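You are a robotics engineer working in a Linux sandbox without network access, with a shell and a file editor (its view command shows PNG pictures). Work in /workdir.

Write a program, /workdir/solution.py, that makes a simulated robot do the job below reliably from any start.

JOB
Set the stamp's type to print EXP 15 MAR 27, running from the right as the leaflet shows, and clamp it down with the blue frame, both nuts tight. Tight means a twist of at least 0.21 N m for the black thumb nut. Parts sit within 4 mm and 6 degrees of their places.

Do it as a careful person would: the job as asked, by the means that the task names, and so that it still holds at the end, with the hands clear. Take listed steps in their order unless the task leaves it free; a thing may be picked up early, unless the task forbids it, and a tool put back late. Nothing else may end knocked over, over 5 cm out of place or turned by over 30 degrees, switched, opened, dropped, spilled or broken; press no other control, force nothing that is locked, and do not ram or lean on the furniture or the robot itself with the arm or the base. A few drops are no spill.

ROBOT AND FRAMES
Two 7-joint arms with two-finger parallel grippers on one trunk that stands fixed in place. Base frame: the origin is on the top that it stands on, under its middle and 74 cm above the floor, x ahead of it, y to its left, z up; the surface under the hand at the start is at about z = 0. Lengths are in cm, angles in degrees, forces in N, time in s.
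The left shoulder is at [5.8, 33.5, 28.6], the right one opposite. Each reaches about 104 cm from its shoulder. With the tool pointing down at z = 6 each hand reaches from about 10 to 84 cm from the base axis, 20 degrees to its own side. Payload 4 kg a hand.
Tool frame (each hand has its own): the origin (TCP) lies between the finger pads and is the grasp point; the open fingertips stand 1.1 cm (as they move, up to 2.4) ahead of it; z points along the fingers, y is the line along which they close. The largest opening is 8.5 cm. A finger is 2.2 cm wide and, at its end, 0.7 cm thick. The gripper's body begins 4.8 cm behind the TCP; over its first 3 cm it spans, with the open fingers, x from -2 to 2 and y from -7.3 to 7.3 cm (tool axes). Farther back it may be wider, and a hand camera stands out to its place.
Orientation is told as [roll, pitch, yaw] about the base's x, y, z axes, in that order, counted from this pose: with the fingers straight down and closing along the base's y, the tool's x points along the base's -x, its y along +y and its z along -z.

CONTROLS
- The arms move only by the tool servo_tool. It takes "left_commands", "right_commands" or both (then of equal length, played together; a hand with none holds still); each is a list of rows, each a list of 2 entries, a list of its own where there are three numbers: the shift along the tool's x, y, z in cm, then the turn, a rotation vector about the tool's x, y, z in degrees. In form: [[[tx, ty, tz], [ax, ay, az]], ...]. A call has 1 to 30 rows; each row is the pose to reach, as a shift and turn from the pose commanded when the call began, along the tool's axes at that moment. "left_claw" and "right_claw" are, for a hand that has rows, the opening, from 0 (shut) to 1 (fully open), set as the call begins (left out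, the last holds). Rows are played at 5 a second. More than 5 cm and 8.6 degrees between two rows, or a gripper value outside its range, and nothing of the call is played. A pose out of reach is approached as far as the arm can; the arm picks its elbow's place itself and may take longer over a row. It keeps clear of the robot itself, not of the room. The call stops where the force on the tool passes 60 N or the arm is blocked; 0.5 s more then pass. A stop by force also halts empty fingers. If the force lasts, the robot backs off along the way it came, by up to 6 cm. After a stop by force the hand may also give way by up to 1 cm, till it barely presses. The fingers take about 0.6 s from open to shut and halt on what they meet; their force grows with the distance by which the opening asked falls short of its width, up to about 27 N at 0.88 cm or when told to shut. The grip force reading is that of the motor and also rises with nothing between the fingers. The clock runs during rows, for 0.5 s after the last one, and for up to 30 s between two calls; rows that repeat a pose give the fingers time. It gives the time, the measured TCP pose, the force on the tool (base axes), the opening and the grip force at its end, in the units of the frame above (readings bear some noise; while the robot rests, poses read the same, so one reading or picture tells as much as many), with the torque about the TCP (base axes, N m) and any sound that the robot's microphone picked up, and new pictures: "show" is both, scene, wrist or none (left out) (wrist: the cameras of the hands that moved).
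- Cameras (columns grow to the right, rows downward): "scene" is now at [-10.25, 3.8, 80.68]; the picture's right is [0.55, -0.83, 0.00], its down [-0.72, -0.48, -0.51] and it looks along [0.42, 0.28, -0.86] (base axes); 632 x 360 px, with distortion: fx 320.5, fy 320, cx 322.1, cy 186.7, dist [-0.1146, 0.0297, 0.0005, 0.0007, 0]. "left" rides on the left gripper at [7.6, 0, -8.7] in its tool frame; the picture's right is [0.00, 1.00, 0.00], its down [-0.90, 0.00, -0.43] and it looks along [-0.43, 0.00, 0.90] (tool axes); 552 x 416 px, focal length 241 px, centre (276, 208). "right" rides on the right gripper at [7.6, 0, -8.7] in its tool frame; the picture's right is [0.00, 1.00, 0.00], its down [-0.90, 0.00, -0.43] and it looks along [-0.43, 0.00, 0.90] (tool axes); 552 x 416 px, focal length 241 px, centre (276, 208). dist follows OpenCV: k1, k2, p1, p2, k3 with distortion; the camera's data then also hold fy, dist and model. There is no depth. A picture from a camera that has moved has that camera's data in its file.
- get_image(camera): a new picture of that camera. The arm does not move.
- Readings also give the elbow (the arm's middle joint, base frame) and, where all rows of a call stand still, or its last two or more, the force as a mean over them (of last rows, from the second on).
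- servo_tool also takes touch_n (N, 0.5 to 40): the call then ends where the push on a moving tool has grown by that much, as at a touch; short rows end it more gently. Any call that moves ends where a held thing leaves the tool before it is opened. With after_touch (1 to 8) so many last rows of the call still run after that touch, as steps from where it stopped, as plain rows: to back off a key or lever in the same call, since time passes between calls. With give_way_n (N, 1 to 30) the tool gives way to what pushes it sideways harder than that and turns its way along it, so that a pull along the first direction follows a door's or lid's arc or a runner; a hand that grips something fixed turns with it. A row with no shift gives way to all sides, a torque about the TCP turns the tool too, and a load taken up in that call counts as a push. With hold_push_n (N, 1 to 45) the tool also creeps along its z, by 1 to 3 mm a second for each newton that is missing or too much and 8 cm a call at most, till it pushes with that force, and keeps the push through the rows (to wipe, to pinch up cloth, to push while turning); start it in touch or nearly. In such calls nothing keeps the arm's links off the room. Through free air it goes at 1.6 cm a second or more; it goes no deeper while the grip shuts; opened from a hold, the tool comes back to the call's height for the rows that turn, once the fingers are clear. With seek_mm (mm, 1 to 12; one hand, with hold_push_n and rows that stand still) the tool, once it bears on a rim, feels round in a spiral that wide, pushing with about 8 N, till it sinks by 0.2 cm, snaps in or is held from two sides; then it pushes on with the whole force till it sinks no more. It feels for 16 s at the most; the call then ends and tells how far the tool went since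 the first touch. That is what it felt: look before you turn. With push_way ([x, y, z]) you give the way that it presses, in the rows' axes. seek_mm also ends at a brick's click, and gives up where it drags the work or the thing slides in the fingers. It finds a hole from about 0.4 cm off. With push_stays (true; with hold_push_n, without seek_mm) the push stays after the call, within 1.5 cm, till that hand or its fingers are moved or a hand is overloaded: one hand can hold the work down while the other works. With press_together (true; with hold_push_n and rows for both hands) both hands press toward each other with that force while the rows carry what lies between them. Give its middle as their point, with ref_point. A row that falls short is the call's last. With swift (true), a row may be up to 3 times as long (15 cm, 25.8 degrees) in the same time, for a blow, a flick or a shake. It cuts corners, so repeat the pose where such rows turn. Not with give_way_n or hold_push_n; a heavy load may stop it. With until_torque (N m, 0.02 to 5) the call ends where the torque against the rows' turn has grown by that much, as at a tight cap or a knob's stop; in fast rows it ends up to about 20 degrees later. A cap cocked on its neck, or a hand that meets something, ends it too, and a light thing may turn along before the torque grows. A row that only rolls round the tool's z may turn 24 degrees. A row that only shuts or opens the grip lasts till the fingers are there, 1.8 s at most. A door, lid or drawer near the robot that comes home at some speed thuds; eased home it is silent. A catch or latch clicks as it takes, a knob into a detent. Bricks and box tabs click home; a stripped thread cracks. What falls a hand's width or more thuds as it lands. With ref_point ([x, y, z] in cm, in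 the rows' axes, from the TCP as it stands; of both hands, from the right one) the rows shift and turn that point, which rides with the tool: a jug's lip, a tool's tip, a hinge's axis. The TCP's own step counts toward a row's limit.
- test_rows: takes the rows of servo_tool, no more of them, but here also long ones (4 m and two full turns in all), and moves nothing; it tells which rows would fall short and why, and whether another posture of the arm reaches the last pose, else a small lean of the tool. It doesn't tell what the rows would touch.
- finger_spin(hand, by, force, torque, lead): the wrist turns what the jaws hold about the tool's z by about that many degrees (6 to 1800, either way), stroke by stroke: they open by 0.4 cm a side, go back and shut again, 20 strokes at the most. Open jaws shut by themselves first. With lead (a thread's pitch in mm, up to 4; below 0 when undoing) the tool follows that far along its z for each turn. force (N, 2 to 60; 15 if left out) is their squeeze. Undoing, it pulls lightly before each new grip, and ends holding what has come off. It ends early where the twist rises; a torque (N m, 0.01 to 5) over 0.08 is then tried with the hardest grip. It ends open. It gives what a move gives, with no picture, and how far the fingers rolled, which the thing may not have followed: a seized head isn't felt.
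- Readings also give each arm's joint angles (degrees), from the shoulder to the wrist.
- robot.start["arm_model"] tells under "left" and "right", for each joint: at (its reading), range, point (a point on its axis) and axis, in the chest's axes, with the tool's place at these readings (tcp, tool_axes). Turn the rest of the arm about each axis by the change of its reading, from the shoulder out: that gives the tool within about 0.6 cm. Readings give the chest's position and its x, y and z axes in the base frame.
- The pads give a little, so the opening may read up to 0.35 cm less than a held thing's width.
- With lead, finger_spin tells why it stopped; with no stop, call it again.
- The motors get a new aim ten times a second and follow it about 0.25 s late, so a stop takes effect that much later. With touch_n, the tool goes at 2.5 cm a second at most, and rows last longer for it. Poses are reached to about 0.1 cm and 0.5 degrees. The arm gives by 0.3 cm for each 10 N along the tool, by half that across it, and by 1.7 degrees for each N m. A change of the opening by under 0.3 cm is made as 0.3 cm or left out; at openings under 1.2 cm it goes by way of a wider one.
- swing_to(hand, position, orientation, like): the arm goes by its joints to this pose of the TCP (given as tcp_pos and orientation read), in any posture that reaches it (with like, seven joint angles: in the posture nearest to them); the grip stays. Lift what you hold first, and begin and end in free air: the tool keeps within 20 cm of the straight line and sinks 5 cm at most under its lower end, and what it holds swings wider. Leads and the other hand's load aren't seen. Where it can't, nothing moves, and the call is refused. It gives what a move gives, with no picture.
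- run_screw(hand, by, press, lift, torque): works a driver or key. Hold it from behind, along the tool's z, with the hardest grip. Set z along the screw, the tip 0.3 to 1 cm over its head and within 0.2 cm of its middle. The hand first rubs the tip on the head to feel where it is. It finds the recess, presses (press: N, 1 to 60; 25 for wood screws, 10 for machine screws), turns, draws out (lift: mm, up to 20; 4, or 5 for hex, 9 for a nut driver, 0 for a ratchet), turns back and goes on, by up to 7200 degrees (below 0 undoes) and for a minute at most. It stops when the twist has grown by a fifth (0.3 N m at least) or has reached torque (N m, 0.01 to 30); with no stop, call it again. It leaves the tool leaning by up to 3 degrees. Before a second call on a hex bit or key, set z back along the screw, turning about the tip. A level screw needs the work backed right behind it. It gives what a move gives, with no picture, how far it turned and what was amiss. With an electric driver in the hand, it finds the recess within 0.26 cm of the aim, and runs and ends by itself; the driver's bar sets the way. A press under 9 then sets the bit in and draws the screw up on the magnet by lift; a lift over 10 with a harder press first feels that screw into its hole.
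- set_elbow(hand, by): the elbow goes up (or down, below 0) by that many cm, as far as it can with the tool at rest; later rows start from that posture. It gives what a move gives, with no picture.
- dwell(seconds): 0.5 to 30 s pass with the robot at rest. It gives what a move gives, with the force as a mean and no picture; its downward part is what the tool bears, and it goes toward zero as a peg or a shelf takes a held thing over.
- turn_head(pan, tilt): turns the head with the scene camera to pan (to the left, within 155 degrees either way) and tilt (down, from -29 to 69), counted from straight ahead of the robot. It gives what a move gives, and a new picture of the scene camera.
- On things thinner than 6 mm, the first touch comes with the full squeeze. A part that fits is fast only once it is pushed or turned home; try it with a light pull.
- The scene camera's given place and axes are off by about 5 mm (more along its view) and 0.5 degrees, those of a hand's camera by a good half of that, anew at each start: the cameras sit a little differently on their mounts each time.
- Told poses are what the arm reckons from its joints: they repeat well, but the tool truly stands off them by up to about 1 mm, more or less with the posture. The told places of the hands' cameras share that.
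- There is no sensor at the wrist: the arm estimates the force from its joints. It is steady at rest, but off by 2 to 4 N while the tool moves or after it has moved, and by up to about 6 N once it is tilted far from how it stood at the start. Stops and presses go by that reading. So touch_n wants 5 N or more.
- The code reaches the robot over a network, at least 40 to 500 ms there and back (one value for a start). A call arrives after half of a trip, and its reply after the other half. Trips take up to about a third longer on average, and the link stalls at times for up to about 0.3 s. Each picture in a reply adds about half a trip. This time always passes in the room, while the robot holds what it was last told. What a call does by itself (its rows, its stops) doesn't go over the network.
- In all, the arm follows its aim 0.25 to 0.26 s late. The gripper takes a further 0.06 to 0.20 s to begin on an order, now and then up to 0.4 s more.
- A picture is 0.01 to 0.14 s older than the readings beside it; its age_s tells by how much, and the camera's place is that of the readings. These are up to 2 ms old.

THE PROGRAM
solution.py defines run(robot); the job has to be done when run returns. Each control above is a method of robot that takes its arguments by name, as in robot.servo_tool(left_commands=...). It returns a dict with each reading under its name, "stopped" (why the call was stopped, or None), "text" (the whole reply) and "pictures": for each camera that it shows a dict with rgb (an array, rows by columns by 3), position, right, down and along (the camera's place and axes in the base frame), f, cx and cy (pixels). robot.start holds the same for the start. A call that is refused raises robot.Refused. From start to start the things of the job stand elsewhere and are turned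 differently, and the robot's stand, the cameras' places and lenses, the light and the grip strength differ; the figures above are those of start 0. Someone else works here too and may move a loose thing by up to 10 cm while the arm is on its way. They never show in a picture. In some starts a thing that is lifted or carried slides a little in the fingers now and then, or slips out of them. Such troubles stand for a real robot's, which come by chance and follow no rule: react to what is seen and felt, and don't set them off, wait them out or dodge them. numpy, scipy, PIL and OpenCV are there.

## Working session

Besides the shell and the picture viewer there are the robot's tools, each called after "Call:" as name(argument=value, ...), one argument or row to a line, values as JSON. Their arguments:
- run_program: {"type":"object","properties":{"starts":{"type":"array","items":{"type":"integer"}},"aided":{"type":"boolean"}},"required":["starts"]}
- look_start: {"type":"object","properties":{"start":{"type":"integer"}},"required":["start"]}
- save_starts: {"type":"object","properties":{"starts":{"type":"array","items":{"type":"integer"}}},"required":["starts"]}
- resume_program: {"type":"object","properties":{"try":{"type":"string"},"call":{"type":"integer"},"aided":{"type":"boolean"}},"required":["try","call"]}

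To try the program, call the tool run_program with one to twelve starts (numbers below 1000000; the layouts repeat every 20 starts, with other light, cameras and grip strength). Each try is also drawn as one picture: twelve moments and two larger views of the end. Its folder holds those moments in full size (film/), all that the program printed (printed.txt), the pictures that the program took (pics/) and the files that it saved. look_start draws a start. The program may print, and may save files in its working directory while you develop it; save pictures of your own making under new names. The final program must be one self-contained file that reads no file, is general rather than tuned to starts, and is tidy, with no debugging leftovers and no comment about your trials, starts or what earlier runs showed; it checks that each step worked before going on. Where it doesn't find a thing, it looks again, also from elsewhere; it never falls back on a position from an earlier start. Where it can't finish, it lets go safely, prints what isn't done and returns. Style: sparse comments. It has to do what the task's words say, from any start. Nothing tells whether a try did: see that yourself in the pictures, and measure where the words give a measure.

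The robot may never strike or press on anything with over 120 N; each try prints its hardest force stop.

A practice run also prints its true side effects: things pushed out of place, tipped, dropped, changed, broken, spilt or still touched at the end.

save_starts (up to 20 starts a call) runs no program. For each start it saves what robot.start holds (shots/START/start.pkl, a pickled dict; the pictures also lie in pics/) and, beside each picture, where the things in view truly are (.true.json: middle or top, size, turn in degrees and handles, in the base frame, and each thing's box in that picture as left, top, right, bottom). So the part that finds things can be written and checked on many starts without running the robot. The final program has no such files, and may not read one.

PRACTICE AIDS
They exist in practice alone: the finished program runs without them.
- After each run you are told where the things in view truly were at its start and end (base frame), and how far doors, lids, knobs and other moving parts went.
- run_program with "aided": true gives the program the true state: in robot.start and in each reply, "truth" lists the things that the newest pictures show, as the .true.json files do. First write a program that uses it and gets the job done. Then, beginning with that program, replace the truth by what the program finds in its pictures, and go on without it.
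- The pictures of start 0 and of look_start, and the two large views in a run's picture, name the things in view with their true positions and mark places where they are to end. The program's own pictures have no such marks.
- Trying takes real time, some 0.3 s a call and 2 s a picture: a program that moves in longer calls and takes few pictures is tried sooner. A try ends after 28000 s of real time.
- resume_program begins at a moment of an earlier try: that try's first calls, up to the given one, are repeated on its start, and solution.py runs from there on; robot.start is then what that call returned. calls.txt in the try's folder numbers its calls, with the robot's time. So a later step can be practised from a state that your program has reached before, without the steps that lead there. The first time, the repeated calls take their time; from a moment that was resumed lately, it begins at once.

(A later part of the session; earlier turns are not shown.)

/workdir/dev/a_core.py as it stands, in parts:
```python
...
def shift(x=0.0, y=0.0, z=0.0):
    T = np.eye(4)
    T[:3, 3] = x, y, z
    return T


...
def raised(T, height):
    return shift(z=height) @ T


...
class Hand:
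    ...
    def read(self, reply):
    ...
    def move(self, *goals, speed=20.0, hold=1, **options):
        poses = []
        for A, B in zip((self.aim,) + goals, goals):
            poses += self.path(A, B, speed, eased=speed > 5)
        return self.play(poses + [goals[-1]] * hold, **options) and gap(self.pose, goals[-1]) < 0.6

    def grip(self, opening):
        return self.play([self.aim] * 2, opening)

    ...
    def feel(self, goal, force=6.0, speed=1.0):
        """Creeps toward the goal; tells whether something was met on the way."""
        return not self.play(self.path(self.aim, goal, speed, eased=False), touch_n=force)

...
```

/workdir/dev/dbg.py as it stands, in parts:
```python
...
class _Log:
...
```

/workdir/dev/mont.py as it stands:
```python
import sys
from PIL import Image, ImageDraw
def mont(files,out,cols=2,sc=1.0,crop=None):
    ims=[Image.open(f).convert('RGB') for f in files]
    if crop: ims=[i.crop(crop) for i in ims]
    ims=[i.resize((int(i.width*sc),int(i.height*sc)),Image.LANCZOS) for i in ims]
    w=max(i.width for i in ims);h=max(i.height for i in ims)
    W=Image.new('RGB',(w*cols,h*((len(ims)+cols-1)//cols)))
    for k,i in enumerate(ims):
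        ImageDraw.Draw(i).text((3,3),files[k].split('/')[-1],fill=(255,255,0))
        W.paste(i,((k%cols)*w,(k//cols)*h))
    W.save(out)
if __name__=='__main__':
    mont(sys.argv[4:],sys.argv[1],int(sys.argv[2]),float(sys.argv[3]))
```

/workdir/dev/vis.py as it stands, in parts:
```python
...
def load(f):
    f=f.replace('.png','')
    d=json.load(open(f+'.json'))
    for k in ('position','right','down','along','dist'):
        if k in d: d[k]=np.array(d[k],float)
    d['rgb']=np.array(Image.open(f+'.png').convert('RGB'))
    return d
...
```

Call:
run_program(
  starts=[0,1,2,3,4,5,6,7,9,13,16,18],
  aided=true,
)

```text
start 0: the program ran to its end; ended at 276 s after 168 calls; force stops 0; side effects: none; picture: runs/010_start0/film.png
truly, at the start (base frame, cm): type holder middle [25.0, 15.8, 2.4], turned -90.0 degrees; expiry type middle [32.8, 41.3, 2.0], turned -90.0 degrees; blank type middle [21.2, 41.3, 1.8], turned -90.0 degrees; one type middle [27.0, 38.9, 2.0], turned -90.0 degrees; march type middle [32.8, 34.9, 2.0], turned -90.0 degrees; two type middle [27.0, 34.1, 2.0], turned -90.0 degrees; seven type middle [27.0, 48.5, 2.0], turned -90.0 degrees; clamp frame middle [24.2, -6.2, 2.1], turned -13.0 degrees; black thumb nut middle [18.3, -11.7, 1.3], turned 167.0 degrees; black thumb nut middle [27.0, -13.7, 1.3], turned 167.0 degrees; date stamp leaflet middle [55.6, 15.7, 13.3], turned -87.0 degrees; clamp tray middle [23.6, -8.6, 0.9], turned -103.0 degrees; april type middle [32.8, 47.7, 2.0], turned -90.0 degrees; four type middle [27.0, 43.7, 2.0], turned -90.0 degrees; type tray middle [27.0, 41.3, 0.6], turned -90.0 degrees; eight type middle [21.2, 35.8, 2.0], turned -90.0 degrees
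truly, at the end (base frame, cm): type holder middle [25.0, 15.8, 2.4], turned -90.0 degrees; expiry type middle [25.0, 10.8, 2.8], turned -90.0 degrees; blank type middle [25.0, 13.1, 2.6], turned -90.0 degrees; one type middle [25.0, 14.4, 2.8], turned -90.0 degrees; five type middle [25.0, 15.7, 2.8], turned -90.0 degrees; march type middle [25.0, 18.0, 2.8], turned -90.0 degrees; two type middle [25.0, 20.3, 2.8], turned -90.0 degrees; seven type middle [27.0, 48.5, 2.0], turned -90.0 degrees; clamp frame middle [24.9, 15.8, 2.9], turned 90.0 degrees; black thumb nut middle [25.0, 5.8, 4.4], turned 180.0 degrees; black thumb nut middle [25.0, 25.8, 4.4], turned 179.0 degrees
EVENT noplan
EVENT moved nut1 [27.0, -13.8, 1.3] 167.0 -> [26.7, -5.5, 1.3] 160.0 0

start 1: the program ran to its end; ended at 239 s after 187 calls; force stops 0; side effects: none; picture: runs/010_start1/film.png
truly, at the start (base frame, cm): type holder middle [25.0, -4.2, 2.4], turned -90.0 degrees; expiry type middle [35.2, 23.0, 2.0], turned -90.0 degrees; blank type middle [23.6, 23.1, 1.8], turned -90.0 degrees; one type middle [29.4, 20.6, 2.0], turned -90.0 degrees; five type middle [23.6, 28.6, 2.0], turned -90.0 degrees; march type middle [35.2, 16.6, 2.0], turned -90.0 degrees; two type middle [29.4, 15.8, 2.0], turned -90.0 degrees; seven type middle [29.4, 30.2, 2.0], turned -90.0 degrees; clamp frame middle [27.4, -26.7, 2.1], turned 1.0 degrees; black thumb nut middle [23.0, -33.5, 1.3], turned -179.0 degrees; black thumb nut middle [32.0, -33.3, 1.3], turned -179.0 degrees; date stamp leaflet middle [57.9, -9.1, 13.3], turned -91.0 degrees; clamp tray middle [27.4, -29.2, 0.9], turned -89.0 degrees; april type middle [35.2, 29.4, 2.0], turned -90.0 degrees; four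 type middle [29.4, 25.4, 2.0], turned -90.0 degrees; type tray middle [29.4, 23.0, 0.6], turned -90.0 degrees
truly, at the end (base frame, cm): type holder middle [25.0, -4.2, 2.4], turned -90.0 degrees; expiry type middle [25.0, -9.2, 2.8], turned -90.0 degrees; blank type middle [25.0, -6.9, 2.6], turned -90.0 degrees; one type middle [25.0, -5.6, 2.8], turned -90.0 degrees; five type middle [25.0, -4.3, 2.8], turned -90.0 degrees; march type middle [25.0, -2.0, 2.8], turned -90.0 degrees; two type middle [25.0, 0.3, 2.8], turned -90.0 degrees; seven type middle [25.0, 1.6, 2.8], turned -90.0 degrees; clamp frame middle [25.0, -4.2, 2.9], turned -90.0 degrees; black thumb nut middle [25.0, -14.2, 4.4], turned -179.0 degrees; black thumb nut middle [25.0, 5.8, 4.4], turned -124.0 degrees
EVENT slip five type at [23.78 25.54  9.95] from [23.6 29.2  4.5]
EVENT lies [22.6, 28.6, 2.0] -84.0 0
EVENT slip clamp frame at [ 27.07 -23.96   7.97] from [ 27.4 -26.7   3.7]
EVENT lies [27.2, -26.1, 2.1] 2.0 0

start 2: the program ran to its end; ended at 228 s after 165 calls; force stops 0; side effects: none; picture: runs/010_start2/film.png
truly, at the start (base frame, cm): type holder middle [25.0, 5.8, 2.4], turned -90.0 degrees; expiry type middle [34.1, 32.3, 2.0], turned -91.0 degrees; blank type middle [22.5, 32.5, 1.8], turned -91.0 degrees; one type middle [28.3, 30.0, 2.0], turned -91.0 degrees; five type middle [22.6, 38.0, 2.0], turned -91.0 degrees; march type middle [34.0, 25.9, 2.0], turned -91.0 degrees; two type middle [28.2, 25.2, 2.0], turned -91.0 degrees; seven type middle [28.5, 39.6, 2.0], turned -91.0 degrees; clamp frame middle [24.7, -15.8, 2.1], turned 0.0 degrees; black thumb nut middle [20.2, -22.5, 1.3], turned 180.0 degrees; black thumb nut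 middle [29.2, -22.5, 1.3], turned 180.0 degrees; april type middle [34.2, 38.7, 2.0], turned -91.0 degrees; date stamp leaflet middle [53.8, 12.6, 13.3], turned -100.0 degrees; four type middle [28.4, 34.8, 2.0], turned -91.0 degrees; type tray middle [28.3, 32.4, 0.6], turned -91.0 degrees; clamp tray middle [24.7, -18.3, 0.9], turned -90.0 degrees
truly, at the end (base frame, cm): type holder middle [25.0, 5.8, 2.4], turned -90.0 degrees; expiry type middle [25.0, 0.8, 2.8], turned -90.0 degrees; blank type middle [25.0, 3.1, 2.6], turned -90.0 degrees; one type middle [25.0, 4.4, 2.8], turned -90.0 degrees; five type middle [25.0, 5.7, 2.8], turned -90.0 degrees; march type middle [25.0, 8.0, 2.8], turned -90.0 degrees; two type middle [25.0, 10.3, 2.8], turned -90.0 degrees; seven type middle [25.0, 11.6, 2.8], turned -90.0 degrees; clamp frame middle [25.1, 5.8, 2.9], turned -90.0 degrees; black thumb nut middle [25.0, -4.2, 4.4], turned -135.0 degrees; black thumb nut middle [25.0, 15.8, 4.4], turned 180.0 degrees

start 3: the program ran to its end; ended at 230 s after 171 calls; force stops 0; side effects: none; picture: runs/010_start3/film.png
truly, at the start (base frame, cm): type holder middle [25.0, 5.8, 2.4], turned -90.0 degrees; expiry type middle [32.8, 31.3, 2.0], turned -90.0 degrees; blank type middle [21.2, 31.3, 1.8], turned -90.0 degrees; one type middle [27.0, 28.9, 2.0], turned -90.0 degrees; five type middle [21.2, 36.8, 2.0], turned -90.0 degrees; march type middle [32.8, 24.9, 2.0], turned -90.0 degrees; two type middle [27.0, 24.1, 2.0], turned -90.0 degrees; seven type middle [27.0, 38.5, 2.0], turned -90.0 degrees; clamp frame middle [21.8, -15.1, 2.1], turned 7.0 degrees; black thumb nut middle [18.2, -22.3, 1.3], turned -173.0 degrees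; black thumb nut middle [27.1, -21.2, 1.3], turned -173.0 degrees; date stamp leaflet middle [51.0, 1.7, 13.3], turned -90.0 degrees; april type middle [32.8, 37.7, 2.0], turned -90.0 degrees; clamp tray middle [22.1, -17.6, 0.9], turned -83.0 degrees; four type middle [27.0, 33.7, 2.0], turned -90.0 degrees; type tray middle [27.0, 31.3, 0.6], turned -90.0 degrees
truly, at the end (base frame, cm): type holder middle [25.0, 5.8, 2.4], turned -90.0 degrees; expiry type middle [25.0, 0.8, 2.8], turned -90.0 degrees; blank type middle [25.0, 3.1, 2.6], turned -90.0 degrees; one type middle [25.0, 4.4, 2.8], turned -90.0 degrees; five type middle [25.0, 5.7, 2.8], turned -90.0 degrees; march type middle [25.0, 8.0, 2.8], turned -90.0 degrees; two type middle [25.0, 10.3, 2.8], turned -90.0 degrees; seven type middle [25.0, 11.6, 2.8], turned -90.0 degrees; clamp frame middle [25.0, 5.8, 2.9], turned -90.0 degrees; black thumb nut middle [26.0, -4.6, 4.4], turned -113.0 degrees; black thumb nut middle [25.0, 15.8, 4.4], turned -135.0 degrees

start 4: the program ran to its end; ended at 275 s after 179 calls; force stops 0; side effects: none; picture: runs/010_start4/film.png
truly, at the start (base frame, cm): type holder middle [21.5, -10.7, 2.4], turned -178.0 degrees; expiry type middle [35.8, 23.6, 2.0], turned -86.0 degrees; blank type middle [24.2, 22.9, 1.8], turned -86.0 degrees; one type middle [30.2, 20.9, 2.0], turned -86.0 degrees; five type middle [23.9, 28.4, 2.0], turned -86.0 degrees; march type middle [36.2, 17.3, 2.0], turned -86.0 degrees; two type middle [30.5, 16.1, 2.0], turned -86.0 degrees; seven type middle [29.5, 30.4, 2.0], turned -86.0 degrees; clamp frame middle [27.4, -25.3, 2.1], turned -5.0 degrees; black thumb nut middle [22.4, -31.6,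 1.3], turned 175.0 degrees; black thumb nut middle [31.4, -32.3, 1.3], turned 175.0 degrees; date stamp leaflet middle [56.3, 1.1, 13.3], turned -94.0 degrees; four type middle [29.8, 25.7, 2.0], turned -86.0 degrees; april type middle [35.4, 30.0, 2.0], turned -86.0 degrees; type tray middle [30.0, 23.3, 0.6], turned -86.0 degrees; eight type middle [24.6, 17.4, 2.0], turned -86.0 degrees
truly, at the end (base frame, cm): type holder middle [21.5, -10.7, 2.4], turned -178.0 degrees; expiry type middle [16.5, -10.8, 2.8], turned -178.0 degrees; blank type middle [18.8, -10.7, 2.6], turned -178.0 degrees; one type middle [20.1, -10.7, 2.8], turned -178.0 degrees; five type middle [21.4, -10.7, 2.8], turned -178.0 degrees; march type middle [23.7, -10.6, 2.8], turned -178.0 degrees; two type middle [26.0, -10.5, 2.8], turned -178.0 degrees; seven type middle [27.4, -10.5, 2.8], turned -178.0 degrees; clamp frame middle [21.5, -10.7, 2.9], turned 2.0 degrees; black thumb nut middle [11.5, -11.0, 4.4], turned -177.0 degrees; black thumb nut middle [30.9, -11.4, 4.4], turned 149.0 degrees

start 5: the program ran to its end; ended at 300 s after 175 calls; force stops 0; side effects: none; picture: runs/010_start5/film.png
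truly, at the start (base frame, cm): type holder middle [23.9, -13.8, 2.4], turned 170.0 degrees; expiry type middle [32.8, 21.3, 2.0], turned -90.0 degrees; blank type middle [21.2, 21.3, 1.8], turned -90.0 degrees; one type middle [27.0, 18.9, 2.0], turned -90.0 degrees; five type middle [21.2, 26.8, 2.0], turned -90.0 degrees; march type middle [32.8, 14.9, 2.0], turned -90.0 degrees; two type middle [27.0, 14.1, 2.0], turned -90.0 degrees; seven type middle [27.0, 28.5, 2.0], turned -90.0 degrees; clamp frame middle [26.7, -26.1, 2.1], turned 0.0 degrees; black thumb nut middle [22.2, -32.8, 1.3], turned 180.0 degrees; black thumb nut middle [31.2, -32.8, 1.3], turned 180.0 degrees; date stamp leaflet middle [56.4, 6.5, 13.3], turned -91.0 degrees; clamp tray middle [26.7, -28.6, 0.9], turned -90.0 degrees; april type middle [32.8, 27.7, 2.0], turned -90.0 degrees; four type middle [27.0, 23.7, 2.0], turned -90.0 degrees; type tray middle [27.0, 21.3, 0.6], turned -90.0 degrees
truly, at the end (base frame, cm): type holder middle [23.9, -13.8, 2.4], turned 170.0 degrees; expiry type middle [19.0, -12.9, 2.8], turned 170.0 degrees; blank type middle [21.2, -13.3, 2.6], turned 170.0 degrees; one type middle [22.5, -13.5, 2.8], turned 170.0 degrees; five type middle [23.8, -13.8, 2.8], turned 170.0 degrees; march type middle [32.4, 8.1, 1.0], turned -28.0 degrees; two type middle [28.2, -14.5, 2.8], turned 170.0 degrees; seven type middle [29.5, -14.8, 2.8], turned 170.0 degrees; clamp frame middle [24.0, -13.8, 2.9], turned -10.0 degrees; black thumb nut middle [13.8, -11.1, 4.4], turned -165.0 degrees; black thumb nut middle [33.8, -15.6, 4.4], turned -158.0 degrees
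EVENT slip march type at [30.99  6.84  9.87] from [32.8 14.9  4.5]
EVENT lies [32.4, 8.1, 1.0] -28.0 102
EVENT toppled march type

start 6: the program ran to its end; ended at 298 s after 170 calls; force stops 0; side effects: none; picture: runs/010_start6/film.png
truly, at the start (base frame, cm): type holder middle [25.0, 5.8, 2.4], turned -90.0 degrees; expiry type middle [36.6, 31.9, 2.0], turned -93.0 degrees; blank type middle [25.0, 32.5, 1.8], turned -93.0 degrees; one type middle [30.7, 29.8, 2.0], turned -93.0 degrees; five type middle [25.2, 38.0, 2.0], turned -93.0 degrees; march type middle [36.2, 25.5, 2.0], turned -93.0 degrees; two type middle [30.4, 25.0, 2.0], turned -93.0 degrees; seven type middle [31.1, 39.4, 2.0], turned -93.0 degrees; clamp frame middle [24.5, -15.8, 2.1], turned 4.0 degrees; black thumb nut middle [20.5, -22.8, 1.3], turned -176.0 degrees; black thumb nut middle [29.5, -22.2, 1.3], turned -176.0 degrees; date stamp leaflet middle [55.6, -2.3, 13.3], turned -83.0 degrees; april type middle [36.9, 38.3, 2.0], turned -93.0 degrees; four type middle [30.9, 34.6, 2.0], turned -93.0 degrees; clamp tray middle [24.7, -18.3, 0.9], turned -86.0 degrees; type tray middle [30.8, 32.2, 0.6], turned -93.0 degrees
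truly, at the end (base frame, cm): type holder middle [25.0, 5.8, 2.4], turned -90.0 degrees; expiry type middle [25.0, 0.8, 2.8], turned -90.0 degrees; blank type middle [25.0, 3.1, 2.6], turned -90.0 degrees; one type middle [25.0, 4.4, 2.8], turned -90.0 degrees; five type middle [25.0, 5.7, 2.8], turned -90.0 degrees; march type middle [25.0, 8.0, 2.8], turned -90.0 degrees; two type middle [25.0, 10.3, 2.8], turned -90.0 degrees; seven type middle [25.0, 11.6, 2.8], turned -90.0 degrees; clamp frame middle [25.0, 5.7, 2.9], turned -90.0 degrees; black thumb nut middle [25.0, -4.2, 4.4], turned -135.0 degrees; black thumb nut middle [25.0, 15.8, 4.4], turned -135.0 degrees

start 7: the program ran to its end; ended at 262 s after 169 calls; force stops 0; side effects: none; picture: runs/010_start7/film.png
truly, at the start (base frame, cm): type holder middle [25.0, 5.8, 2.4], turned -90.0 degrees; expiry type middle [35.3, 32.6, 2.0], turned -88.0 degrees; blank type middle [23.7, 32.2, 1.8], turned -88.0 degrees; one type middle [29.6, 30.0, 2.0], turned -88.0 degrees; five type middle [23.4, 37.7, 2.0], turned -88.0 degrees; march type middle [35.5, 26.2, 2.0], turned -88.0 degrees; two type middle [29.8, 25.2, 2.0], turned -88.0 degrees; seven type middle [29.2, 39.6, 2.0], turned -88.0 degrees; clamp frame middle [22.2, -16.5, 2.1], turned -2.0 degrees; black thumb nut middle [17.4, -23.1, 1.3], turned 178.0 degrees; black thumb nut middle [26.4, -23.4, 1.3], turned 178.0 degrees; date stamp leaflet middle [56.6, 13.4, 13.3], turned -86.0 degrees; april type middle [35.0, 39.0, 2.0], turned -88.0 degrees; clamp tray middle [22.1, -19.0, 0.9], turned -92.0 degrees; four type middle [29.4, 34.8, 2.0], turned -88.0 degrees; type tray middle [29.5, 32.4, 0.6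], turned -88.0 degrees
truly, at the end (base frame, cm): type holder middle [25.0, 5.8, 2.4], turned -90.0 degrees; expiry type middle [25.0, 0.8, 2.8], turned -90.0 degrees; blank type middle [25.0, 3.1, 2.6], turned -90.0 degrees; one type middle [25.0, 4.4, 2.8], turned -90.0 degrees; five type middle [25.0, 5.7, 2.8], turned -90.0 degrees; march type middle [25.0, 8.0, 2.8], turned -90.0 degrees; two type middle [25.0, 10.3, 2.8], turned -90.0 degrees; seven type middle [25.0, 11.6, 2.8], turned -90.0 degrees; clamp frame middle [25.0, 5.9, 2.9], turned -90.0 degrees; black thumb nut middle [25.0, -4.2, 4.4], turned -135.0 degrees; black thumb nut middle [25.0, 15.8, 4.4], turned -135.0 degrees

start 9: the program ran to its end; ended at 226 s after 173 calls; force stops 0; side effects: none; picture: runs/010_start9/film.png
truly, at the start (base frame, cm): type holder middle [25.0, -4.2, 2.4], turned -90.0 degrees; expiry type middle [35.1, 23.7, 2.0], turned -81.0 degrees; blank type middle [23.7, 21.8, 1.8], turned -81.0 degrees; one type middle [29.8, 20.4, 2.0], turned -81.0 degrees; five type middle [22.8, 27.2, 2.0], turned -81.0 degrees; march type middle [36.2, 17.4, 2.0], turned -81.0 degrees; two type middle [30.6, 15.7, 2.0], turned -81.0 degrees; seven type middle [28.2, 29.9, 2.0], turned -81.0 degrees; clamp frame middle [27.8, -25.6, 2.1], turned -1.0 degrees; black thumb nut middle [23.2, -32.2, 1.3], turned 179.0 degrees; black thumb nut middle [32.2, -32.3, 1.3], turned 179.0 degrees; date stamp leaflet middle [57.1, 1.2, 13.3], turned -87.0 degrees; april type middle [34.1, 30.0, 2.0], turned -81.0 degrees; four type middle [29.0, 25.1, 2.0], turned -81.0 degrees; type tray middle [29.4, 22.8, 0.6], turned -81.0 degrees; eight type middle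 [24.6, 16.4, 2.0], turned -81.0 degrees
truly, at the end (base frame, cm): type holder middle [25.0, -4.2, 2.4], turned -90.0 degrees; expiry type middle [25.0, -9.2, 2.8], turned -90.0 degrees; blank type middle [25.0, -6.9, 2.6], turned -90.0 degrees; one type middle [25.0, -5.6, 2.8], turned -90.0 degrees; five type middle [25.0, -4.3, 2.8], turned -90.0 degrees; march type middle [25.0, -2.0, 2.8], turned -90.0 degrees; two type middle [25.0, 0.3, 2.8], turned -90.0 degrees; seven type middle [25.0, 1.6, 2.8], turned -90.0 degrees; clamp frame middle [25.0, -4.2, 2.9], turned -90.0 degrees; black thumb nut middle [25.0, -14.2, 4.4], turned -180.0 degrees; black thumb nut middle [25.0, 5.8, 4.4], turned -180.0 degrees

start 13: the program ran to its end; ended at 286 s after 192 calls; force stops 0; side effects: none; picture: runs/010_start13/film.png
truly, at the start (base frame, cm): type holder middle [25.0, 15.8, 2.4], turned -90.0 degrees; expiry type middle [34.5, 43.9, 2.0], turned -84.0 degrees; blank type middle [23.0, 42.7, 1.8], turned -84.0 degrees; one type middle [29.0, 40.9, 2.0], turned -84.0 degrees; march type middle [35.2, 37.5, 2.0], turned -84.0 degrees; two type middle [29.5, 36.1, 2.0], turned -84.0 degrees; seven type middle [28.0, 50.5, 2.0], turned -84.0 degrees; clamp frame middle [22.0, -6.1, 2.1], turned 12.0 degrees; black thumb nut middle [19.0, -13.6, 1.3], turned -168.0 degrees; black thumb nut middle [27.8, -11.7, 1.3], turned -168.0 degrees; april type middle [33.9, 50.3, 2.0], turned -84.0 degrees; date stamp leaflet middle [51.1, 7.8, 13.3], turned -86.0 degrees; four type middle [28.5, 45.7, 2.0], turned -84.0 degrees; type tray middle [28.8, 43.3, 0.6], turned -84.0 degrees; eight type middle [23.5, 37.2, 2.0], turned -84.0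 degrees; clamp tray middle [22.5, -8.6, 0.9], turned -78.0 degrees
truly, at the end (base frame, cm): type holder middle [25.0, 15.8, 2.4], turned -90.0 degrees; expiry type middle [25.0, 10.8, 2.8], turned -90.0 degrees; blank type middle [25.0, 13.1, 2.6], turned -90.0 degrees; one type middle [25.0, 14.4, 2.8], turned -90.0 degrees; five type middle [25.0, 15.7, 2.8], turned -90.0 degrees; march type middle [25.0, 18.0, 2.8], turned -90.0 degrees; two type middle [25.0, 20.3, 2.8], turned -90.0 degrees; seven type middle [25.0, 21.6, 2.8], turned -90.0 degrees; clamp frame middle [25.0, 15.7, 2.9], turned -90.0 degrees; black thumb nut middle [25.0, 5.8, 4.4], turned -134.0 degrees; black thumb nut middle [25.0, 25.8, 4.4], turned -135.0 degrees

start 16: the program ran to its end; ended at 326 s after 178 calls; force stops 0; side effects: none; picture: runs/010_start16/film.png
truly, at the start (base frame, cm): type holder middle [25.0, -14.2, 2.4], turned -90.0 degrees; expiry type middle [32.8, 11.3, 2.0], turned -90.0 degrees; blank type middle [21.2, 11.3, 1.8], turned -90.0 degrees; one type middle [27.0, 8.9, 2.0], turned -90.0 degrees; five type middle [21.2, 16.8, 2.0], turned -90.0 degrees; march type middle [32.8, 4.9, 2.0], turned -90.0 degrees; two type middle [27.0, 4.1, 2.0], turned -90.0 degrees; seven type middle [27.0, 18.5, 2.0], turned -90.0 degrees; clamp frame middle [26.7, -36.1, 2.1], turned -5.0 degrees; black thumb nut middle [21.6, -42.4, 1.3], turned 175.0 degrees; black thumb nut middle [30.6, -43.1, 1.3], turned 175.0 degrees; date stamp leaflet middle [52.7, -7.8, 13.3], turned -87.0 degrees; clamp tray middle [26.5, -38.6, 0.9], turned -95.0 degrees; april type middle [32.8, 17.7, 2.0], turned -90.0 degrees; four type middle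 [27.0, 13.7, 2.0], turned -90.0 degrees; type tray middle [27.0, 11.3, 0.6], turned -90.0 degrees
truly, at the end (base frame, cm): type holder middle [25.0, -14.2, 2.4], turned -90.0 degrees; expiry type middle [25.0, -19.2, 2.8], turned -90.0 degrees; blank type middle [25.0, -16.9, 2.6], turned -90.0 degrees; one type middle [25.0, -15.6, 2.8], turned -90.0 degrees; march type middle [25.0, -12.0, 2.8], turned -90.0 degrees; two type middle [25.0, -9.7, 2.8], turned -90.0 degrees; seven type middle [25.0, -8.4, 2.8], turned -90.0 degrees; clamp frame middle [25.0, -14.3, 2.9], turned 90.0 degrees; black thumb nut middle [33.2, -18.8, 0.7], turned 109.0 degrees; black thumb nut middle [25.0, -4.2, 4.4], turned -135.0 degrees

start 18: the program ran to its end; ended at 279 s after 202 calls; force stops 0; side effects: none; picture: runs/010_start18/film.png
truly, at the start (base frame, cm): type holder middle [22.8, -11.0, 2.4], turned -4.0 degrees; expiry type middle [32.8, 21.3, 2.0], turned -90.0 degrees; blank type middle [21.2, 21.3, 1.8], turned -90.0 degrees; one type middle [27.0, 18.9, 2.0], turned -90.0 degrees; five type middle [21.2, 26.8, 2.0], turned -90.0 degrees; march type middle [32.8, 14.9, 2.0], turned -90.0 degrees; two type middle [27.0, 14.1, 2.0], turned -90.0 degrees; seven type middle [27.0, 28.5, 2.0], turned -90.0 degrees; clamp frame middle [26.5, -25.5, 2.1], turned 7.0 degrees; black thumb nut middle [22.8, -32.7, 1.3], turned -173.0 degrees; black thumb nut middle [31.8, -31.6, 1.3], turned -173.0 degrees; date stamp leaflet middle [58.3, -0.9, 13.3], turned -90.0 degrees; clamp tray middle [26.8, -28.0, 0.9], turned -83.0 degrees; april type middle [32.8, 27.7, 2.0], turned -90.0 degrees; four type middle [27.0, 23.7, 2.0],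 turned -90.0 degrees; type tray middle [27.0, 21.3, 0.6], turned -90.0 degrees
truly, at the end (base frame, cm): type holder middle [22.8, -11.0, 2.4], turned -4.0 degrees; expiry type middle [27.8, -11.3, 2.8], turned -4.0 degrees; blank type middle [25.5, -11.2, 2.6], turned -4.0 degrees; one type middle [24.2, -11.1, 2.8], turned -4.0 degrees; five type middle [22.9, -11.0, 2.8], turned -4.0 degrees; march type middle [20.6, -10.8, 2.8], turned -4.0 degrees; two type middle [18.3, -10.7, 2.8], turned -4.0 degrees; seven type middle [17.0, -10.6, 2.8], turned -4.0 degrees; clamp frame middle [22.8, -11.0, 2.9], turned -4.0 degrees; black thumb nut middle [32.7, -11.7, 4.4], turned -137.0 degrees; black thumb nut middle [12.8, -10.2, 4.4], turned 176.0 degrees
EVENT slip march type at [27.89  4.76  9.9 ] from [32.8 14.9  4.5]
EVENT lies [30.7, 13.8, 2.0] -82.0 0
EVENT slip march type at [23.26 -3.95  9.85] from [30.7 13.8  4.5]
EVENT lies [24.8, -0.2, 1.4] -38.0 0
```

```bash
cd /workdir; grep -n -A22 'PLAN nut0' runs/010_start3/log.txt | cut -c1-260; echo; grep -h -E 'PLAN|REL|PLACED' runs/010_start{4,5,16}/log.txt | grep nut
```

```text
148:PLAN nut0 0.4 left lean 0
149-#140 194s servo l [18.2, -22.3, 6.68] [0.3, -0.1, 96.9] F[-1.7, 0.5, -0.4] o4.22 J[65, 51, -24, 78, 22, 56, -10] E[20, 4, 55] left_claw=0.49  
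150-#141 get_image {'camera': 'left'}
151-#143 195s servo l [18.18, -22.28, 3.8] [0.3, -0.2, 96.9] F[0.5, -0.5, -0.2] o4.22 J[65, 54, -23, 79, 23, 52, -10] E[21, 3, 54]   
152-#144 196s servo l [18.15, -22.29, 3.28] [0.3, -0.2, 96.9] F[0.5, -0.5, -0.9] o4.22 J[65, 54, -23, 79, 23, 52, -11] E[21, 2, 54] touch_n=6.0  
153-#145 197s servo l [18.15, -22.28, 3.26] [0.3, -0.2, 96.9] F[0.5, -0.5, -1.1] o2.81 J[65, 54, -23, 79, 23, 52, -11] E[21, 2, 53] left_claw=0.0  
154-#146 200s servo l [24.99, -4.15, 8.66] [0.0, -0.3, 134.9] F[-0.7, -1.0, -1.2] o2.81 J[51, 33, -16, 109, 14, 40, -31] E[21, 15, 64]   
155-#147 get_image {'camera': 'left'}
156-REL hover nut0 [ 0.11 -0.05 -1.86] tool [ 0.12 -0.04  1.86] yaw -89.9 tilt 0
157-#148 202s servo l [25.05, -4.21, 7.8] [0.0, -0.3, 134.8] F[0.3, 0.9, -0.9] o2.81 J[52, 34, -16, 109, 14, 38, -31] E[21, 15, 63]   
158-#149 203s servo l [25.07, -4.31, 7.42] [0.0, -0.3, 134.9] F[-0.1, 0.6, -0.2] o2.81 J[52, 35, -16, 109, 14, 38, -31] E[21, 15, 63] touch_n=6.0 stopped in row 4 (left hand): the force on the tool changed by as much as was asked; the c 
159-#150 204s servo l [25.09, -4.17, 7.41] [0.0, -0.3, 134.9] F[0.7, -0.3, -0.3] o4.19 J[52, 35, -16, 110, 15, 38, -31] E[21, 15, 63] left_claw=0.49  
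160-#151 205s servo l [25.03, -4.2, 11.88] [0.0, -0.2, 134.9] F[-0.3, 0.2, -1.1] o4.19 J[50, 30, -18, 107, 12, 45, -29] E[20, 17, 65]   
161-#152 get_image {'camera': 'left'}
162-PLACED nut0 [26.0, -4.6, 4.4] -114.0 90 [25.  -4.2  3.7]
163-PLAN nut1 0.3 left lean 0
164-#154 209s servo l [27.06, -21.12, 6.65] [-0.1, 0.2, 96.8] F[0.2, -0.1, -0.5] o4.19 J[56, 53, -24, 74, 23, 57, -1] E[25, 6, 54] left_claw=0.49  
165-#155 get_image {'camera': 'left'}
166-#157 210s servo l [27.08, -21.09, 3.79] [-0.1, 0.2, 96.9] F[-0.5, -0.5, -1.2] o4.19 J[57, 55, -23, 75, 23, 54, -2] E[25, 5, 53]   
167-#158 211s servo l [27.13, -21.2, 3.7] [-0.1, 0.2, 96.9] F[-0.9, 0.1, -1.8] o4.19 J[57, 55, -23, 75, 24, 54, -2] E[25, 4, 53]   
168-#159 212s servo l [27.12, -21.2, 3.21] [-0.1, 0.2, 96.9] F[-0.9, 0.5, -1.7] o4.19 J[57, 56, -23, 75, 24, 54, -2] E[25, 4, 53] touch_n=6.0  
169-#160 213s servo l [27.12, -21.2, 3.23] [-0.1, 0.2, 96.9] F[-0.8, 0.4, -1.4] o2.81 J[57, 56, -23, 75, 24, 54, -2] E[25, 4, 53] left_claw=0.0  
170-#161 218s servo l [24.86, 15.84, 8.72] [-0.2, -0.1, 135.1] F[-0.2, -0.5, -0.7] o2.81 J[29, 19, -16, 138, 14, 24, -12] E[18, 27, 68]   

PLAN nut0 0.4 left lean 0
REL hover nut0 [-0.08  0.   -1.95] tool [-0.    0.09  1.95] yaw -88.8 tilt 1
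PLACED nut0 [11.5, -11.0, 4.4] -177.0 0 [ 11.51 -11.05   3.7 ]
PLAN nut1 2.1 left lean 0
REL hover nut1 [-0.04 -0.02 -1.83] tool [-0.01  0.04  1.83] yaw -110.2 tilt 0
PLACED nut1 [30.9, -11.4, 4.4] 149.0 90 [ 31.49 -10.35   3.7 ]
PLAN nut0 0.6 left lean 0
REL hover nut0 [-0.07  0.08 -1.94] tool [-0.07  0.09  1.94] yaw -90.2 tilt 1
PLACED nut0 [13.8, -11.1, 4.4] -165.0 90 [ 14.05 -12.06   3.7 ]
PLAN nut1 2.4 left lean 0
REL hover nut1 [-0.03  0.05 -1.94] tool [-0.05  0.01  1.94] yaw -101.7 tilt 0
PLACED nut1 [33.8, -15.6, 4.4] -158.0 0 [ 33.75 -15.54   3.7 ]
PLAN nut0 13.9 right lean 12
REL hover nut0 [-0.35 -0.24 -1.94] tool [-0.   -0.07  1.98] yaw -135.1 tilt 1
PLACED nut0 [33.2, -18.8, 0.7] 109.0 180 [ 25.  -24.2   3.7]
PLAN nut1 0.5 right lean 0
REL hover nut1 [-0.07  0.02 -1.98] tool [-0.04 -0.07  1.98] yaw -179.8 tilt 1
PLACED nut1 [25.0, -4.2, 4.4] -135.0 0 [25.  -4.2  3.7]
```

View /workdir/runs/010_start3/film.png

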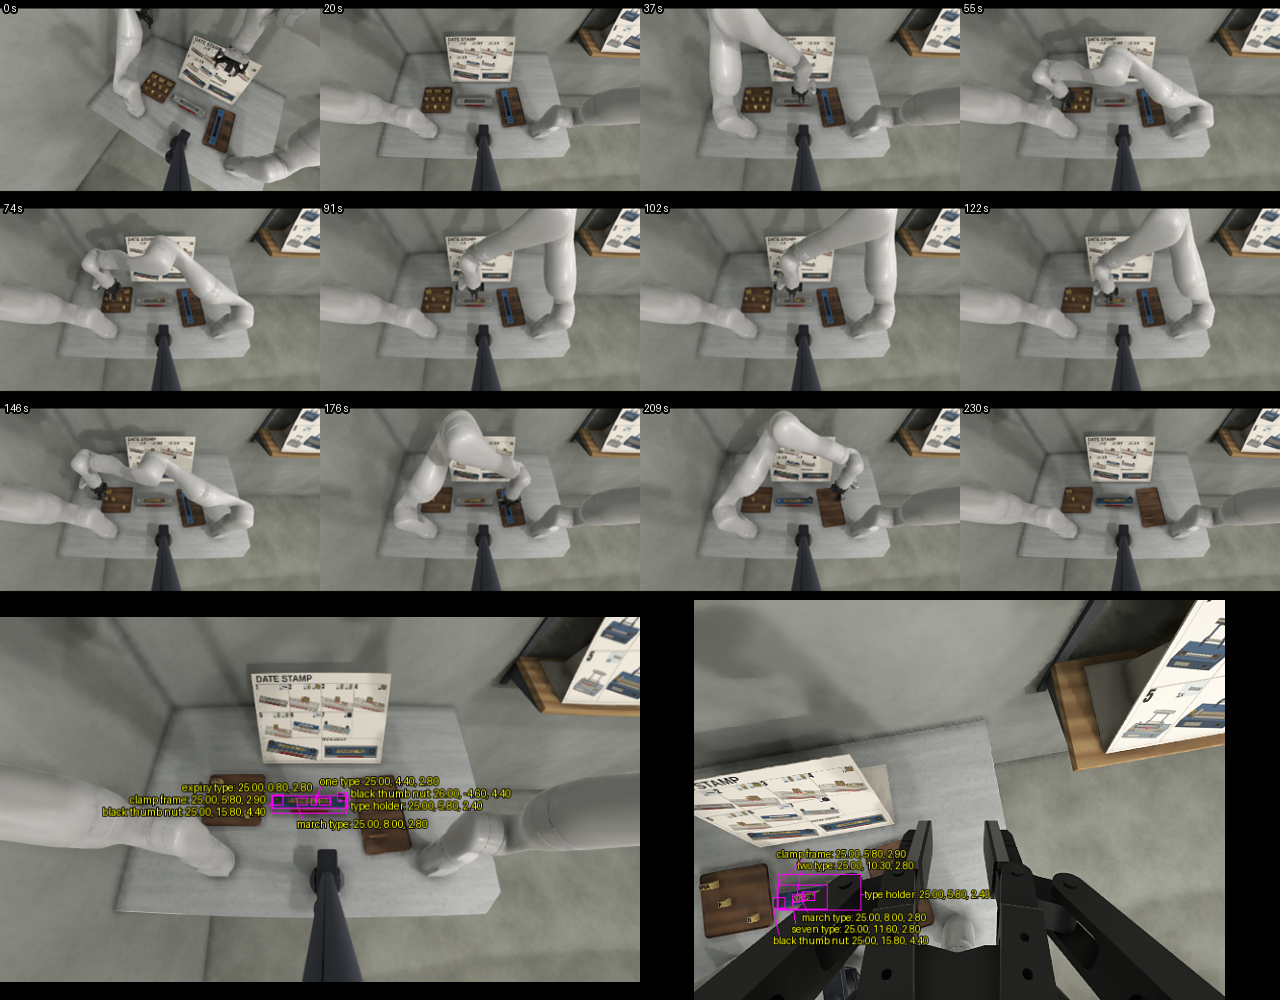

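```bash
cd /workdir; python3 - <<'E'
import glob,re,collections
for f in sorted(glob.glob('runs/010_start*/log.txt'),key=lambda s:int(re.findall(r'start(\d+)',s)[0])):
    out=[];lean=0
    for l in open(f):
        if l.startswith('PLAN'): pl=l.split(); 
        if l.startswith('REL'):
            m=re.match(r'REL hover (\S+).*tool \[(.*)\] yaw (\S+) tilt (\S+)',l)
            t=[float(x) for x in m[2].split()]
            out.append('%s%s%s(%.2f %.2f %.2f %s)'%(m[1][:3],pl[-3][0].upper(),pl[-1],*t,m[4]))
    print(re.findall(r'start(\d+)',f)[0],' '.join(out))
E
```

```text
0 expL0(-0.16 0.10 2.55 0) blaR12(-0.99 -0.00 2.72 0) oneR9(-0.86 -0.02 2.57 0) fivR21(-1.22 0.00 2.53 0) marL0(-0.10 0.06 2.52 0) twoR3(-0.61 -0.05 2.57 0) claR0(-0.02 -0.06 1.67 0) nutL0(0.05 0.02 1.95 0) nutR0(-0.15 -0.05 1.78 1)
1 expR0(0.07 0.01 2.45 0) blaR0(-0.66 0.05 2.78 0) oneR0(-0.60 -0.01 2.51 0) fivR0(-0.64 -0.00 2.45 0) marR0(0.08 0.02 2.49 0) twoR0(-0.51 0.02 2.46 0) sevR0(-0.54 -0.04 2.45 0) claL0(0.04 -0.01 1.70 0) nutL0(-0.00 -0.04 1.86 1) nutR0(0.07 -0.01 1.96 0)
2 expL0(-0.06 -0.03 2.42 0) blaR0(-0.56 -0.09 2.78 0) oneR0(-0.55 -0.03 2.49 0) fivR6(-0.76 -0.09 2.56 0) marR0(-0.07 -0.04 2.52 0) twoR0(-0.68 -0.08 2.52 0) sevL6(-0.55 0.03 2.72 0) claL0(-0.07 -0.00 1.68 0) nutL0(0.06 -0.04 1.95 0) nutL0(-0.03 -0.02 1.93 2)
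3 expL0(0.09 0.02 2.55 0) blaR0(-0.62 -0.01 2.71 0) oneR0(-0.50 0.01 2.41 0) fivR3(-0.61 0.01 2.46 1) marR0(0.03 0.04 2.45 0) twoR0(-0.62 0.06 2.46 0) sevR9(-0.91 0.01 2.53 0) claL0(0.02 -0.04 1.70 1) nutL0(0.12 -0.04 1.86 0) nutL0(0.06 0.01 1.92 0)
4 expR0(0.06 -0.08 2.47 0) blaR0(-0.70 -0.04 3.01 1) oneR0(-0.61 0.00 2.43 1) fivR0(-0.56 -0.05 2.39 0) marR0(-0.03 0.03 2.51 0) twoR0(-0.52 -0.06 2.46 0) sevR0(-0.58 0.00 2.45 0) claL0(-0.01 0.16 1.76 0) nutL0(-0.00 0.09 1.95 1) nutL0(-0.01 0.04 1.83 0)
5 expL0(-0.02 -0.05 2.49 0) blaR0(-0.77 -0.13 2.83 0) oneR0(-0.71 -0.12 2.51 0) fivR0(-0.76 -0.07 2.51 1) twoR0(-0.73 -0.13 2.56 0) sevR0(-0.62 -0.10 2.62 0) claL0(0.07 -0.05 1.66 0) nutL0(-0.07 0.09 1.94 1) nutL0(-0.05 0.01 1.94 0)
6 expL0(0.06 -0.01 2.50 0) blaR0(-0.59 -0.02 2.84 1) oneR0(-0.55 -0.02 2.57 0) fivR9(-0.93 0.04 2.59 0) marR0(0.05 -0.03 2.46 0) twoR0(-0.55 0.07 2.48 1) sevL0(0.61 -0.03 2.49 0) claL0(0.07 0.04 1.72 0) nutL0(-0.02 0.02 1.95 0) nutL0(-0.08 -0.06 1.97 0)
7 expL0(0.01 -0.07 2.46 1) blaR0(-0.61 -0.01 2.71 0) oneR0(-0.55 -0.00 2.52 0) fivR6(-0.82 -0.04 2.57 0) marR0(0.08 0.00 2.47 0) twoR0(-0.58 0.01 2.51 0) sevL0(0.60 0.02 2.42 0) claL0(-0.06 -0.03 1.69 0) nutL0(0.02 -0.02 2.01 1) nutL0(-0.06 0.01 1.99 0)
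9 expR0(0.04 0.01 2.49 0) blaR0(-0.56 0.03 2.76 0) oneR0(-0.59 0.01 2.43 0) fivR0(-0.57 0.02 2.50 0) marR0(0.00 -0.00 2.45 0) twoR0(-0.68 0.00 2.41 0) sevR0(-0.57 -0.01 2.82 1) claL0(0.03 -0.03 1.72 0) nutL0(0.05 -0.04 1.93 0) nutL0(0.07 0.04 1.94 0)
13 expL0(0.04 -0.03 2.43 0) blaR15(-0.97 -0.01 2.76 0) oneL0(0.52 0.04 2.48 0) fivR24(-1.35 -0.02 2.43 0) marL0(-0.06 -0.03 2.51 0) twoR6(-0.60 0.03 2.50 1) sevL9(0.80 -0.00 2.48 0) claL0(0.06 -0.01 1.67 1) nutL0(0.09 0.05 1.94 1) nutR0(-0.10 0.05 2.01 0)
16 expL0(0.02 0.03 2.53 0) blaL0(0.58 -0.05 2.73 0) oneL0(0.59 -0.01 2.44 0) fivR0(-0.63 -0.06 2.62 1) marR0(-0.02 0.00 2.60 0) twoR0(-0.55 -0.06 2.50 0) sevR0(-0.61 -0.03 2.46 0) claR9(-0.21 -0.01 1.69 0) nutR12(-0.00 -0.07 1.98 1) nutR0(-0.04 -0.07 1.98 1)
18 expL0(0.00 -0.10 2.62 0) blaR0(-0.60 -0.02 2.77 1) oneR0(-0.67 0.04 2.56 1) fivR0(-0.71 0.03 2.48 1) marR0(0.05 0.02 2.54 0) twoR0(-0.64 0.02 2.47 0) sevR0(-0.65 0.06 2.40 0) claL0(-0.10 -0.04 1.70 0) nutL0(0.00 -0.04 1.91 0) nutL0(-0.01 -0.08 1.92 1)
```

```bash
cd /workdir; ls runs/010_start5/pics | grep png | tr '\n' ' '; python3 - <<'E'
import json,glob
for s in range(20):
    o=[]
    for c in('scene','left','right'):
        d=json.load(open(f'/workdir/shots/{s}/pics/000_{c}.json')); o.append((round(d['f']),d['cx'],d['cy'],'dist' in d))
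    print(s,o) if s<6 else None
print(d.keys())
E
```

```text
000_left.png 000_right.png 000_scene.png 009_scene.png 014_left.png 025_left.png 033_left.png 041_right.png 049_right.png 057_right.png 062_right.png 070_right.png 080_right.png 084_right.png 091_right.png 098_right.png 101_right.png 108_right.png 109_scene.png 112_right.png 119_right.png 125_right.png 129_right.png 138_right.png 147_right.png 155_left.png 161_left.png 168_left.png 171_left.png 179_left.png 187_left.png 190_left.png 198_left.png 203_left.png 206_scene.png 0 [(320, 322.1, 186.7, True), (241, 276.0, 208.0, False), (241, 276.0, 208.0, False)]
1 [(316, 322.1, 186.7, True), (241, 276.0, 208.0, False), (241, 276.0, 208.0, False)]
2 [(288, 322.1, 186.7, True), (241, 276.0, 208.0, False), (241, 276.0, 208.0, False)]
3 [(260, 322.1, 186.7, True), (241, 276.0, 208.0, False), (241, 276.0, 208.0, False)]
4 [(258, 322.1, 186.7, True), (241, 276.0, 208.0, False), (241, 276.0, 208.0, False)]
5 [(298, 322.1, 186.7, True), (241, 276.0, 208.0, False), (241, 276.0, 208.0, False)]
dict_keys(['position', 'right', 'down', 'along', 'f', 'cx', 'cy', 'age_s'])
```

```bash
cd /workdir; python3 dev/mont.py /tmp/m.png 3 1 runs/010_start5/pics/{014_left,041_right,049_right,057_right,108_right,155_left,161_left,171_left,179_left}.png
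```

```text
(no output)
```

View /tmp/m.png

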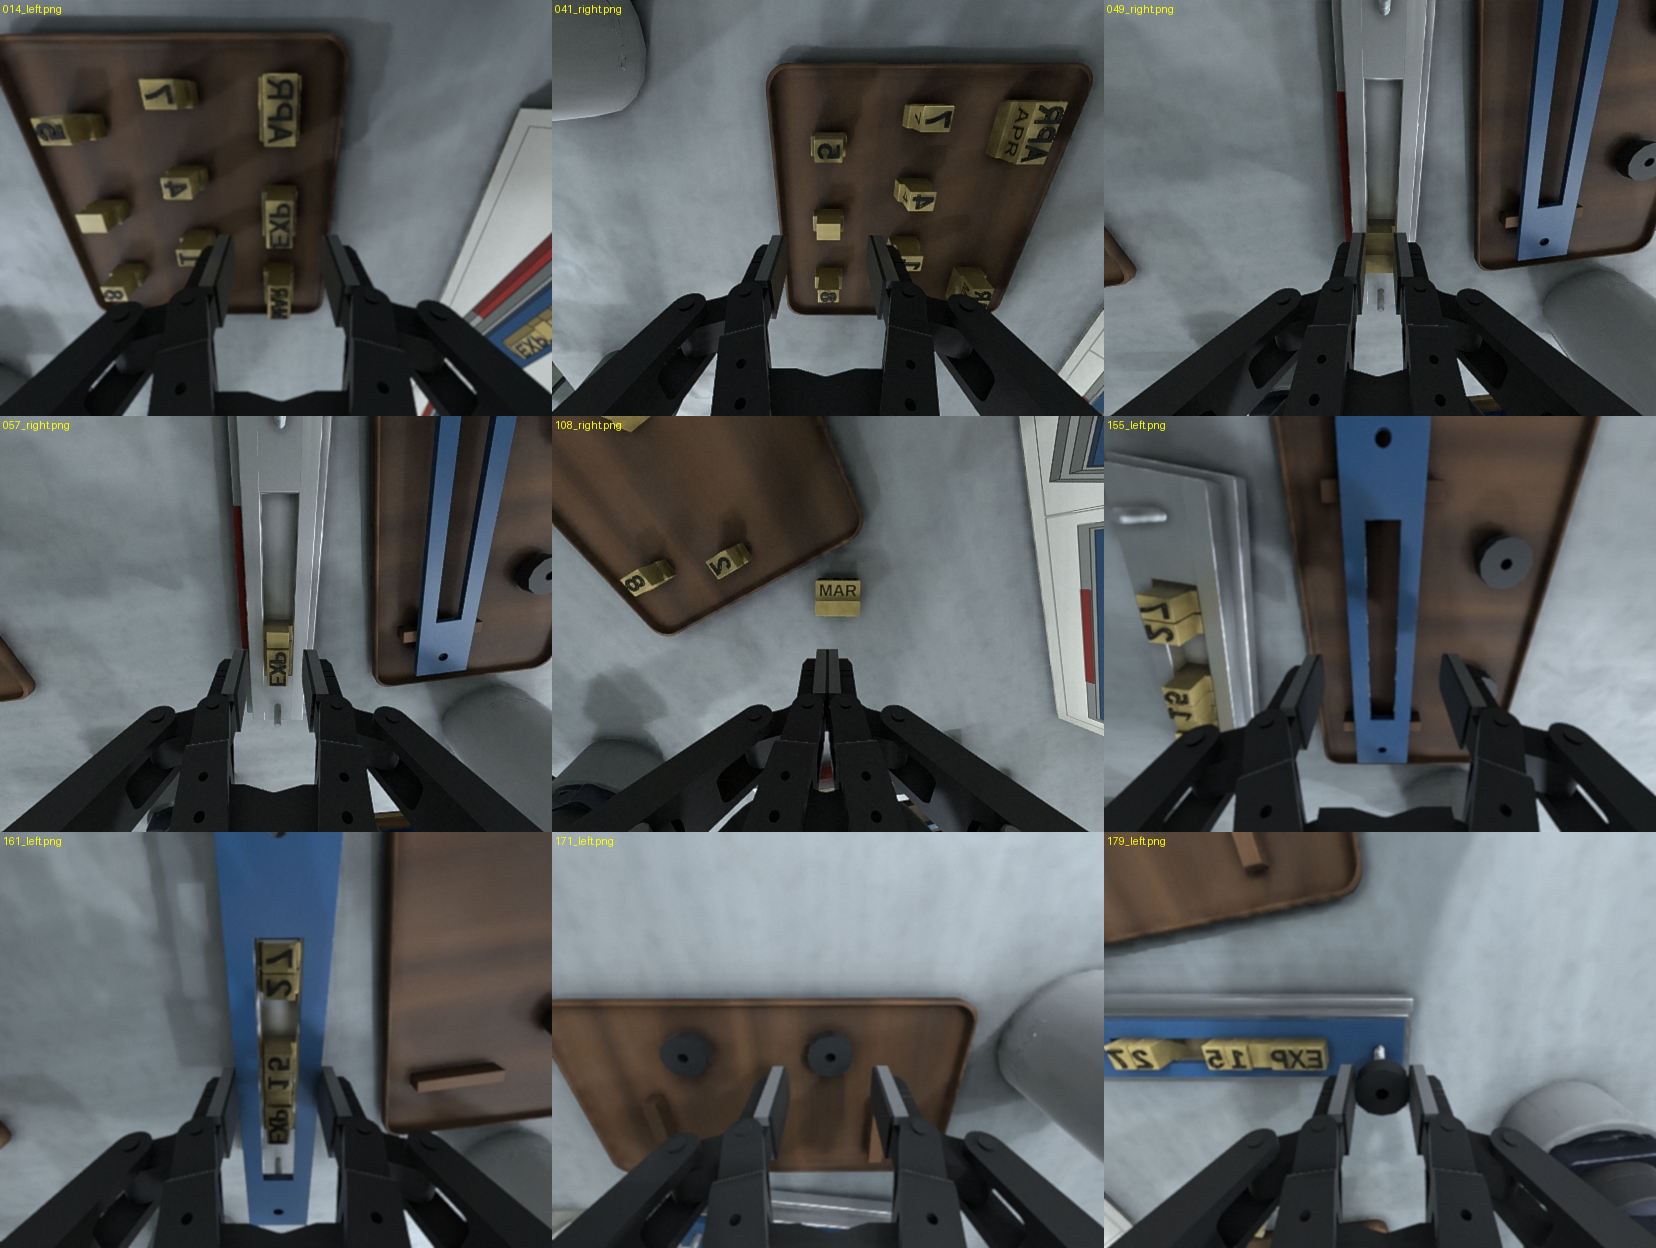

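```bash
cd /workdir/dev; cat > res.py <<'E'

def _hands(robot):
    hands={}
    for n in ('left','right'):
        h=Hand.__new__(Hand); h.robot=robot; h.name=n; h.side=1 if n=='left' else -1
        h.shoulder=np.array([5.8,33*h.side,28.6]); h.read(robot.start); h.aim=h.pose; h.parked=False; hands[n]=h
    return hands
E
cat > e7.py <<'E'

def run(robot):
    robot=_Log(robot); h=_hands(robot)['left']
    def nut():
        for t in robot.get_image(camera='left')['truth']:
            if 'nut' in t['name'] and t['centre'][2]>2 or 'holder' in t['name']: print('   ',t['name'],t['centre'],t['yaw'],t['tilt'])
    P=h.pose.copy()
    for dx,dy in ((0,0),(.25,0),(-.2,.2),(-.1,.35)):
        h.move(shift(dx,dy,.4)@P,speed=5); t=h.feel(shift(dx,dy,-1.0)@P)
        o=h.read(robot.servo_tool(left_commands=[[[0,0,0],[0,0,0]]]*2,hold_push_n=8,seek_mm=4)); h.aim=h.pose
        print(dx,dy,t,o['clock'],o['left_tcp_pos'],o['left_contact_force'],o['stopped'],[l for l in o['text'].split('\n') if not l.startswith(('left','right','clock','chest','head','stopped'))]); nut()
        h.move(raised(h.aim,7.9-h.aim[2,3]),speed=5)
    h.move(raised(P,.4),speed=5); h.feel(raised(P,-1))
    o=h.read(robot.servo_tool(left_commands=[[[0,0,0],[0,0,0]]]*2,hold_push_n=8,seek_mm=4)); h.aim=h.pose
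    for k in range(5):
        o=h.read(robot.finger_spin(hand='left',by=1800,force=15,torque=.3,lead=1.0)); h.aim=h.pose
        print(o['clock'],o['left_tcp_pos'],o['left_orientation'],o['left_wrist_torque'],o['stopped'],[l for l in o['text'].split('\n') if not l.startswith(('left','right','clock','chest','head','stopped'))]); nut()
        if o['stopped'] and 'twist' in o['stopped']: break
    h.grip(0); 
    for k in range(16):
        o=h.read(robot.servo_tool(left_commands=[[[0,0,0],[0,0,1.0]]]*3)); 
        print(k,o['left_orientation'][2],o['left_wrist_torque'],[l for l in o['text'].split('\n') if 'sound' in l])
    nut()
    h.aim=h.pose; h.grip(4.2)
E
cat a_core.py dbg.py res.py e7.py > ../solution.py
```

```text
(no output)
```

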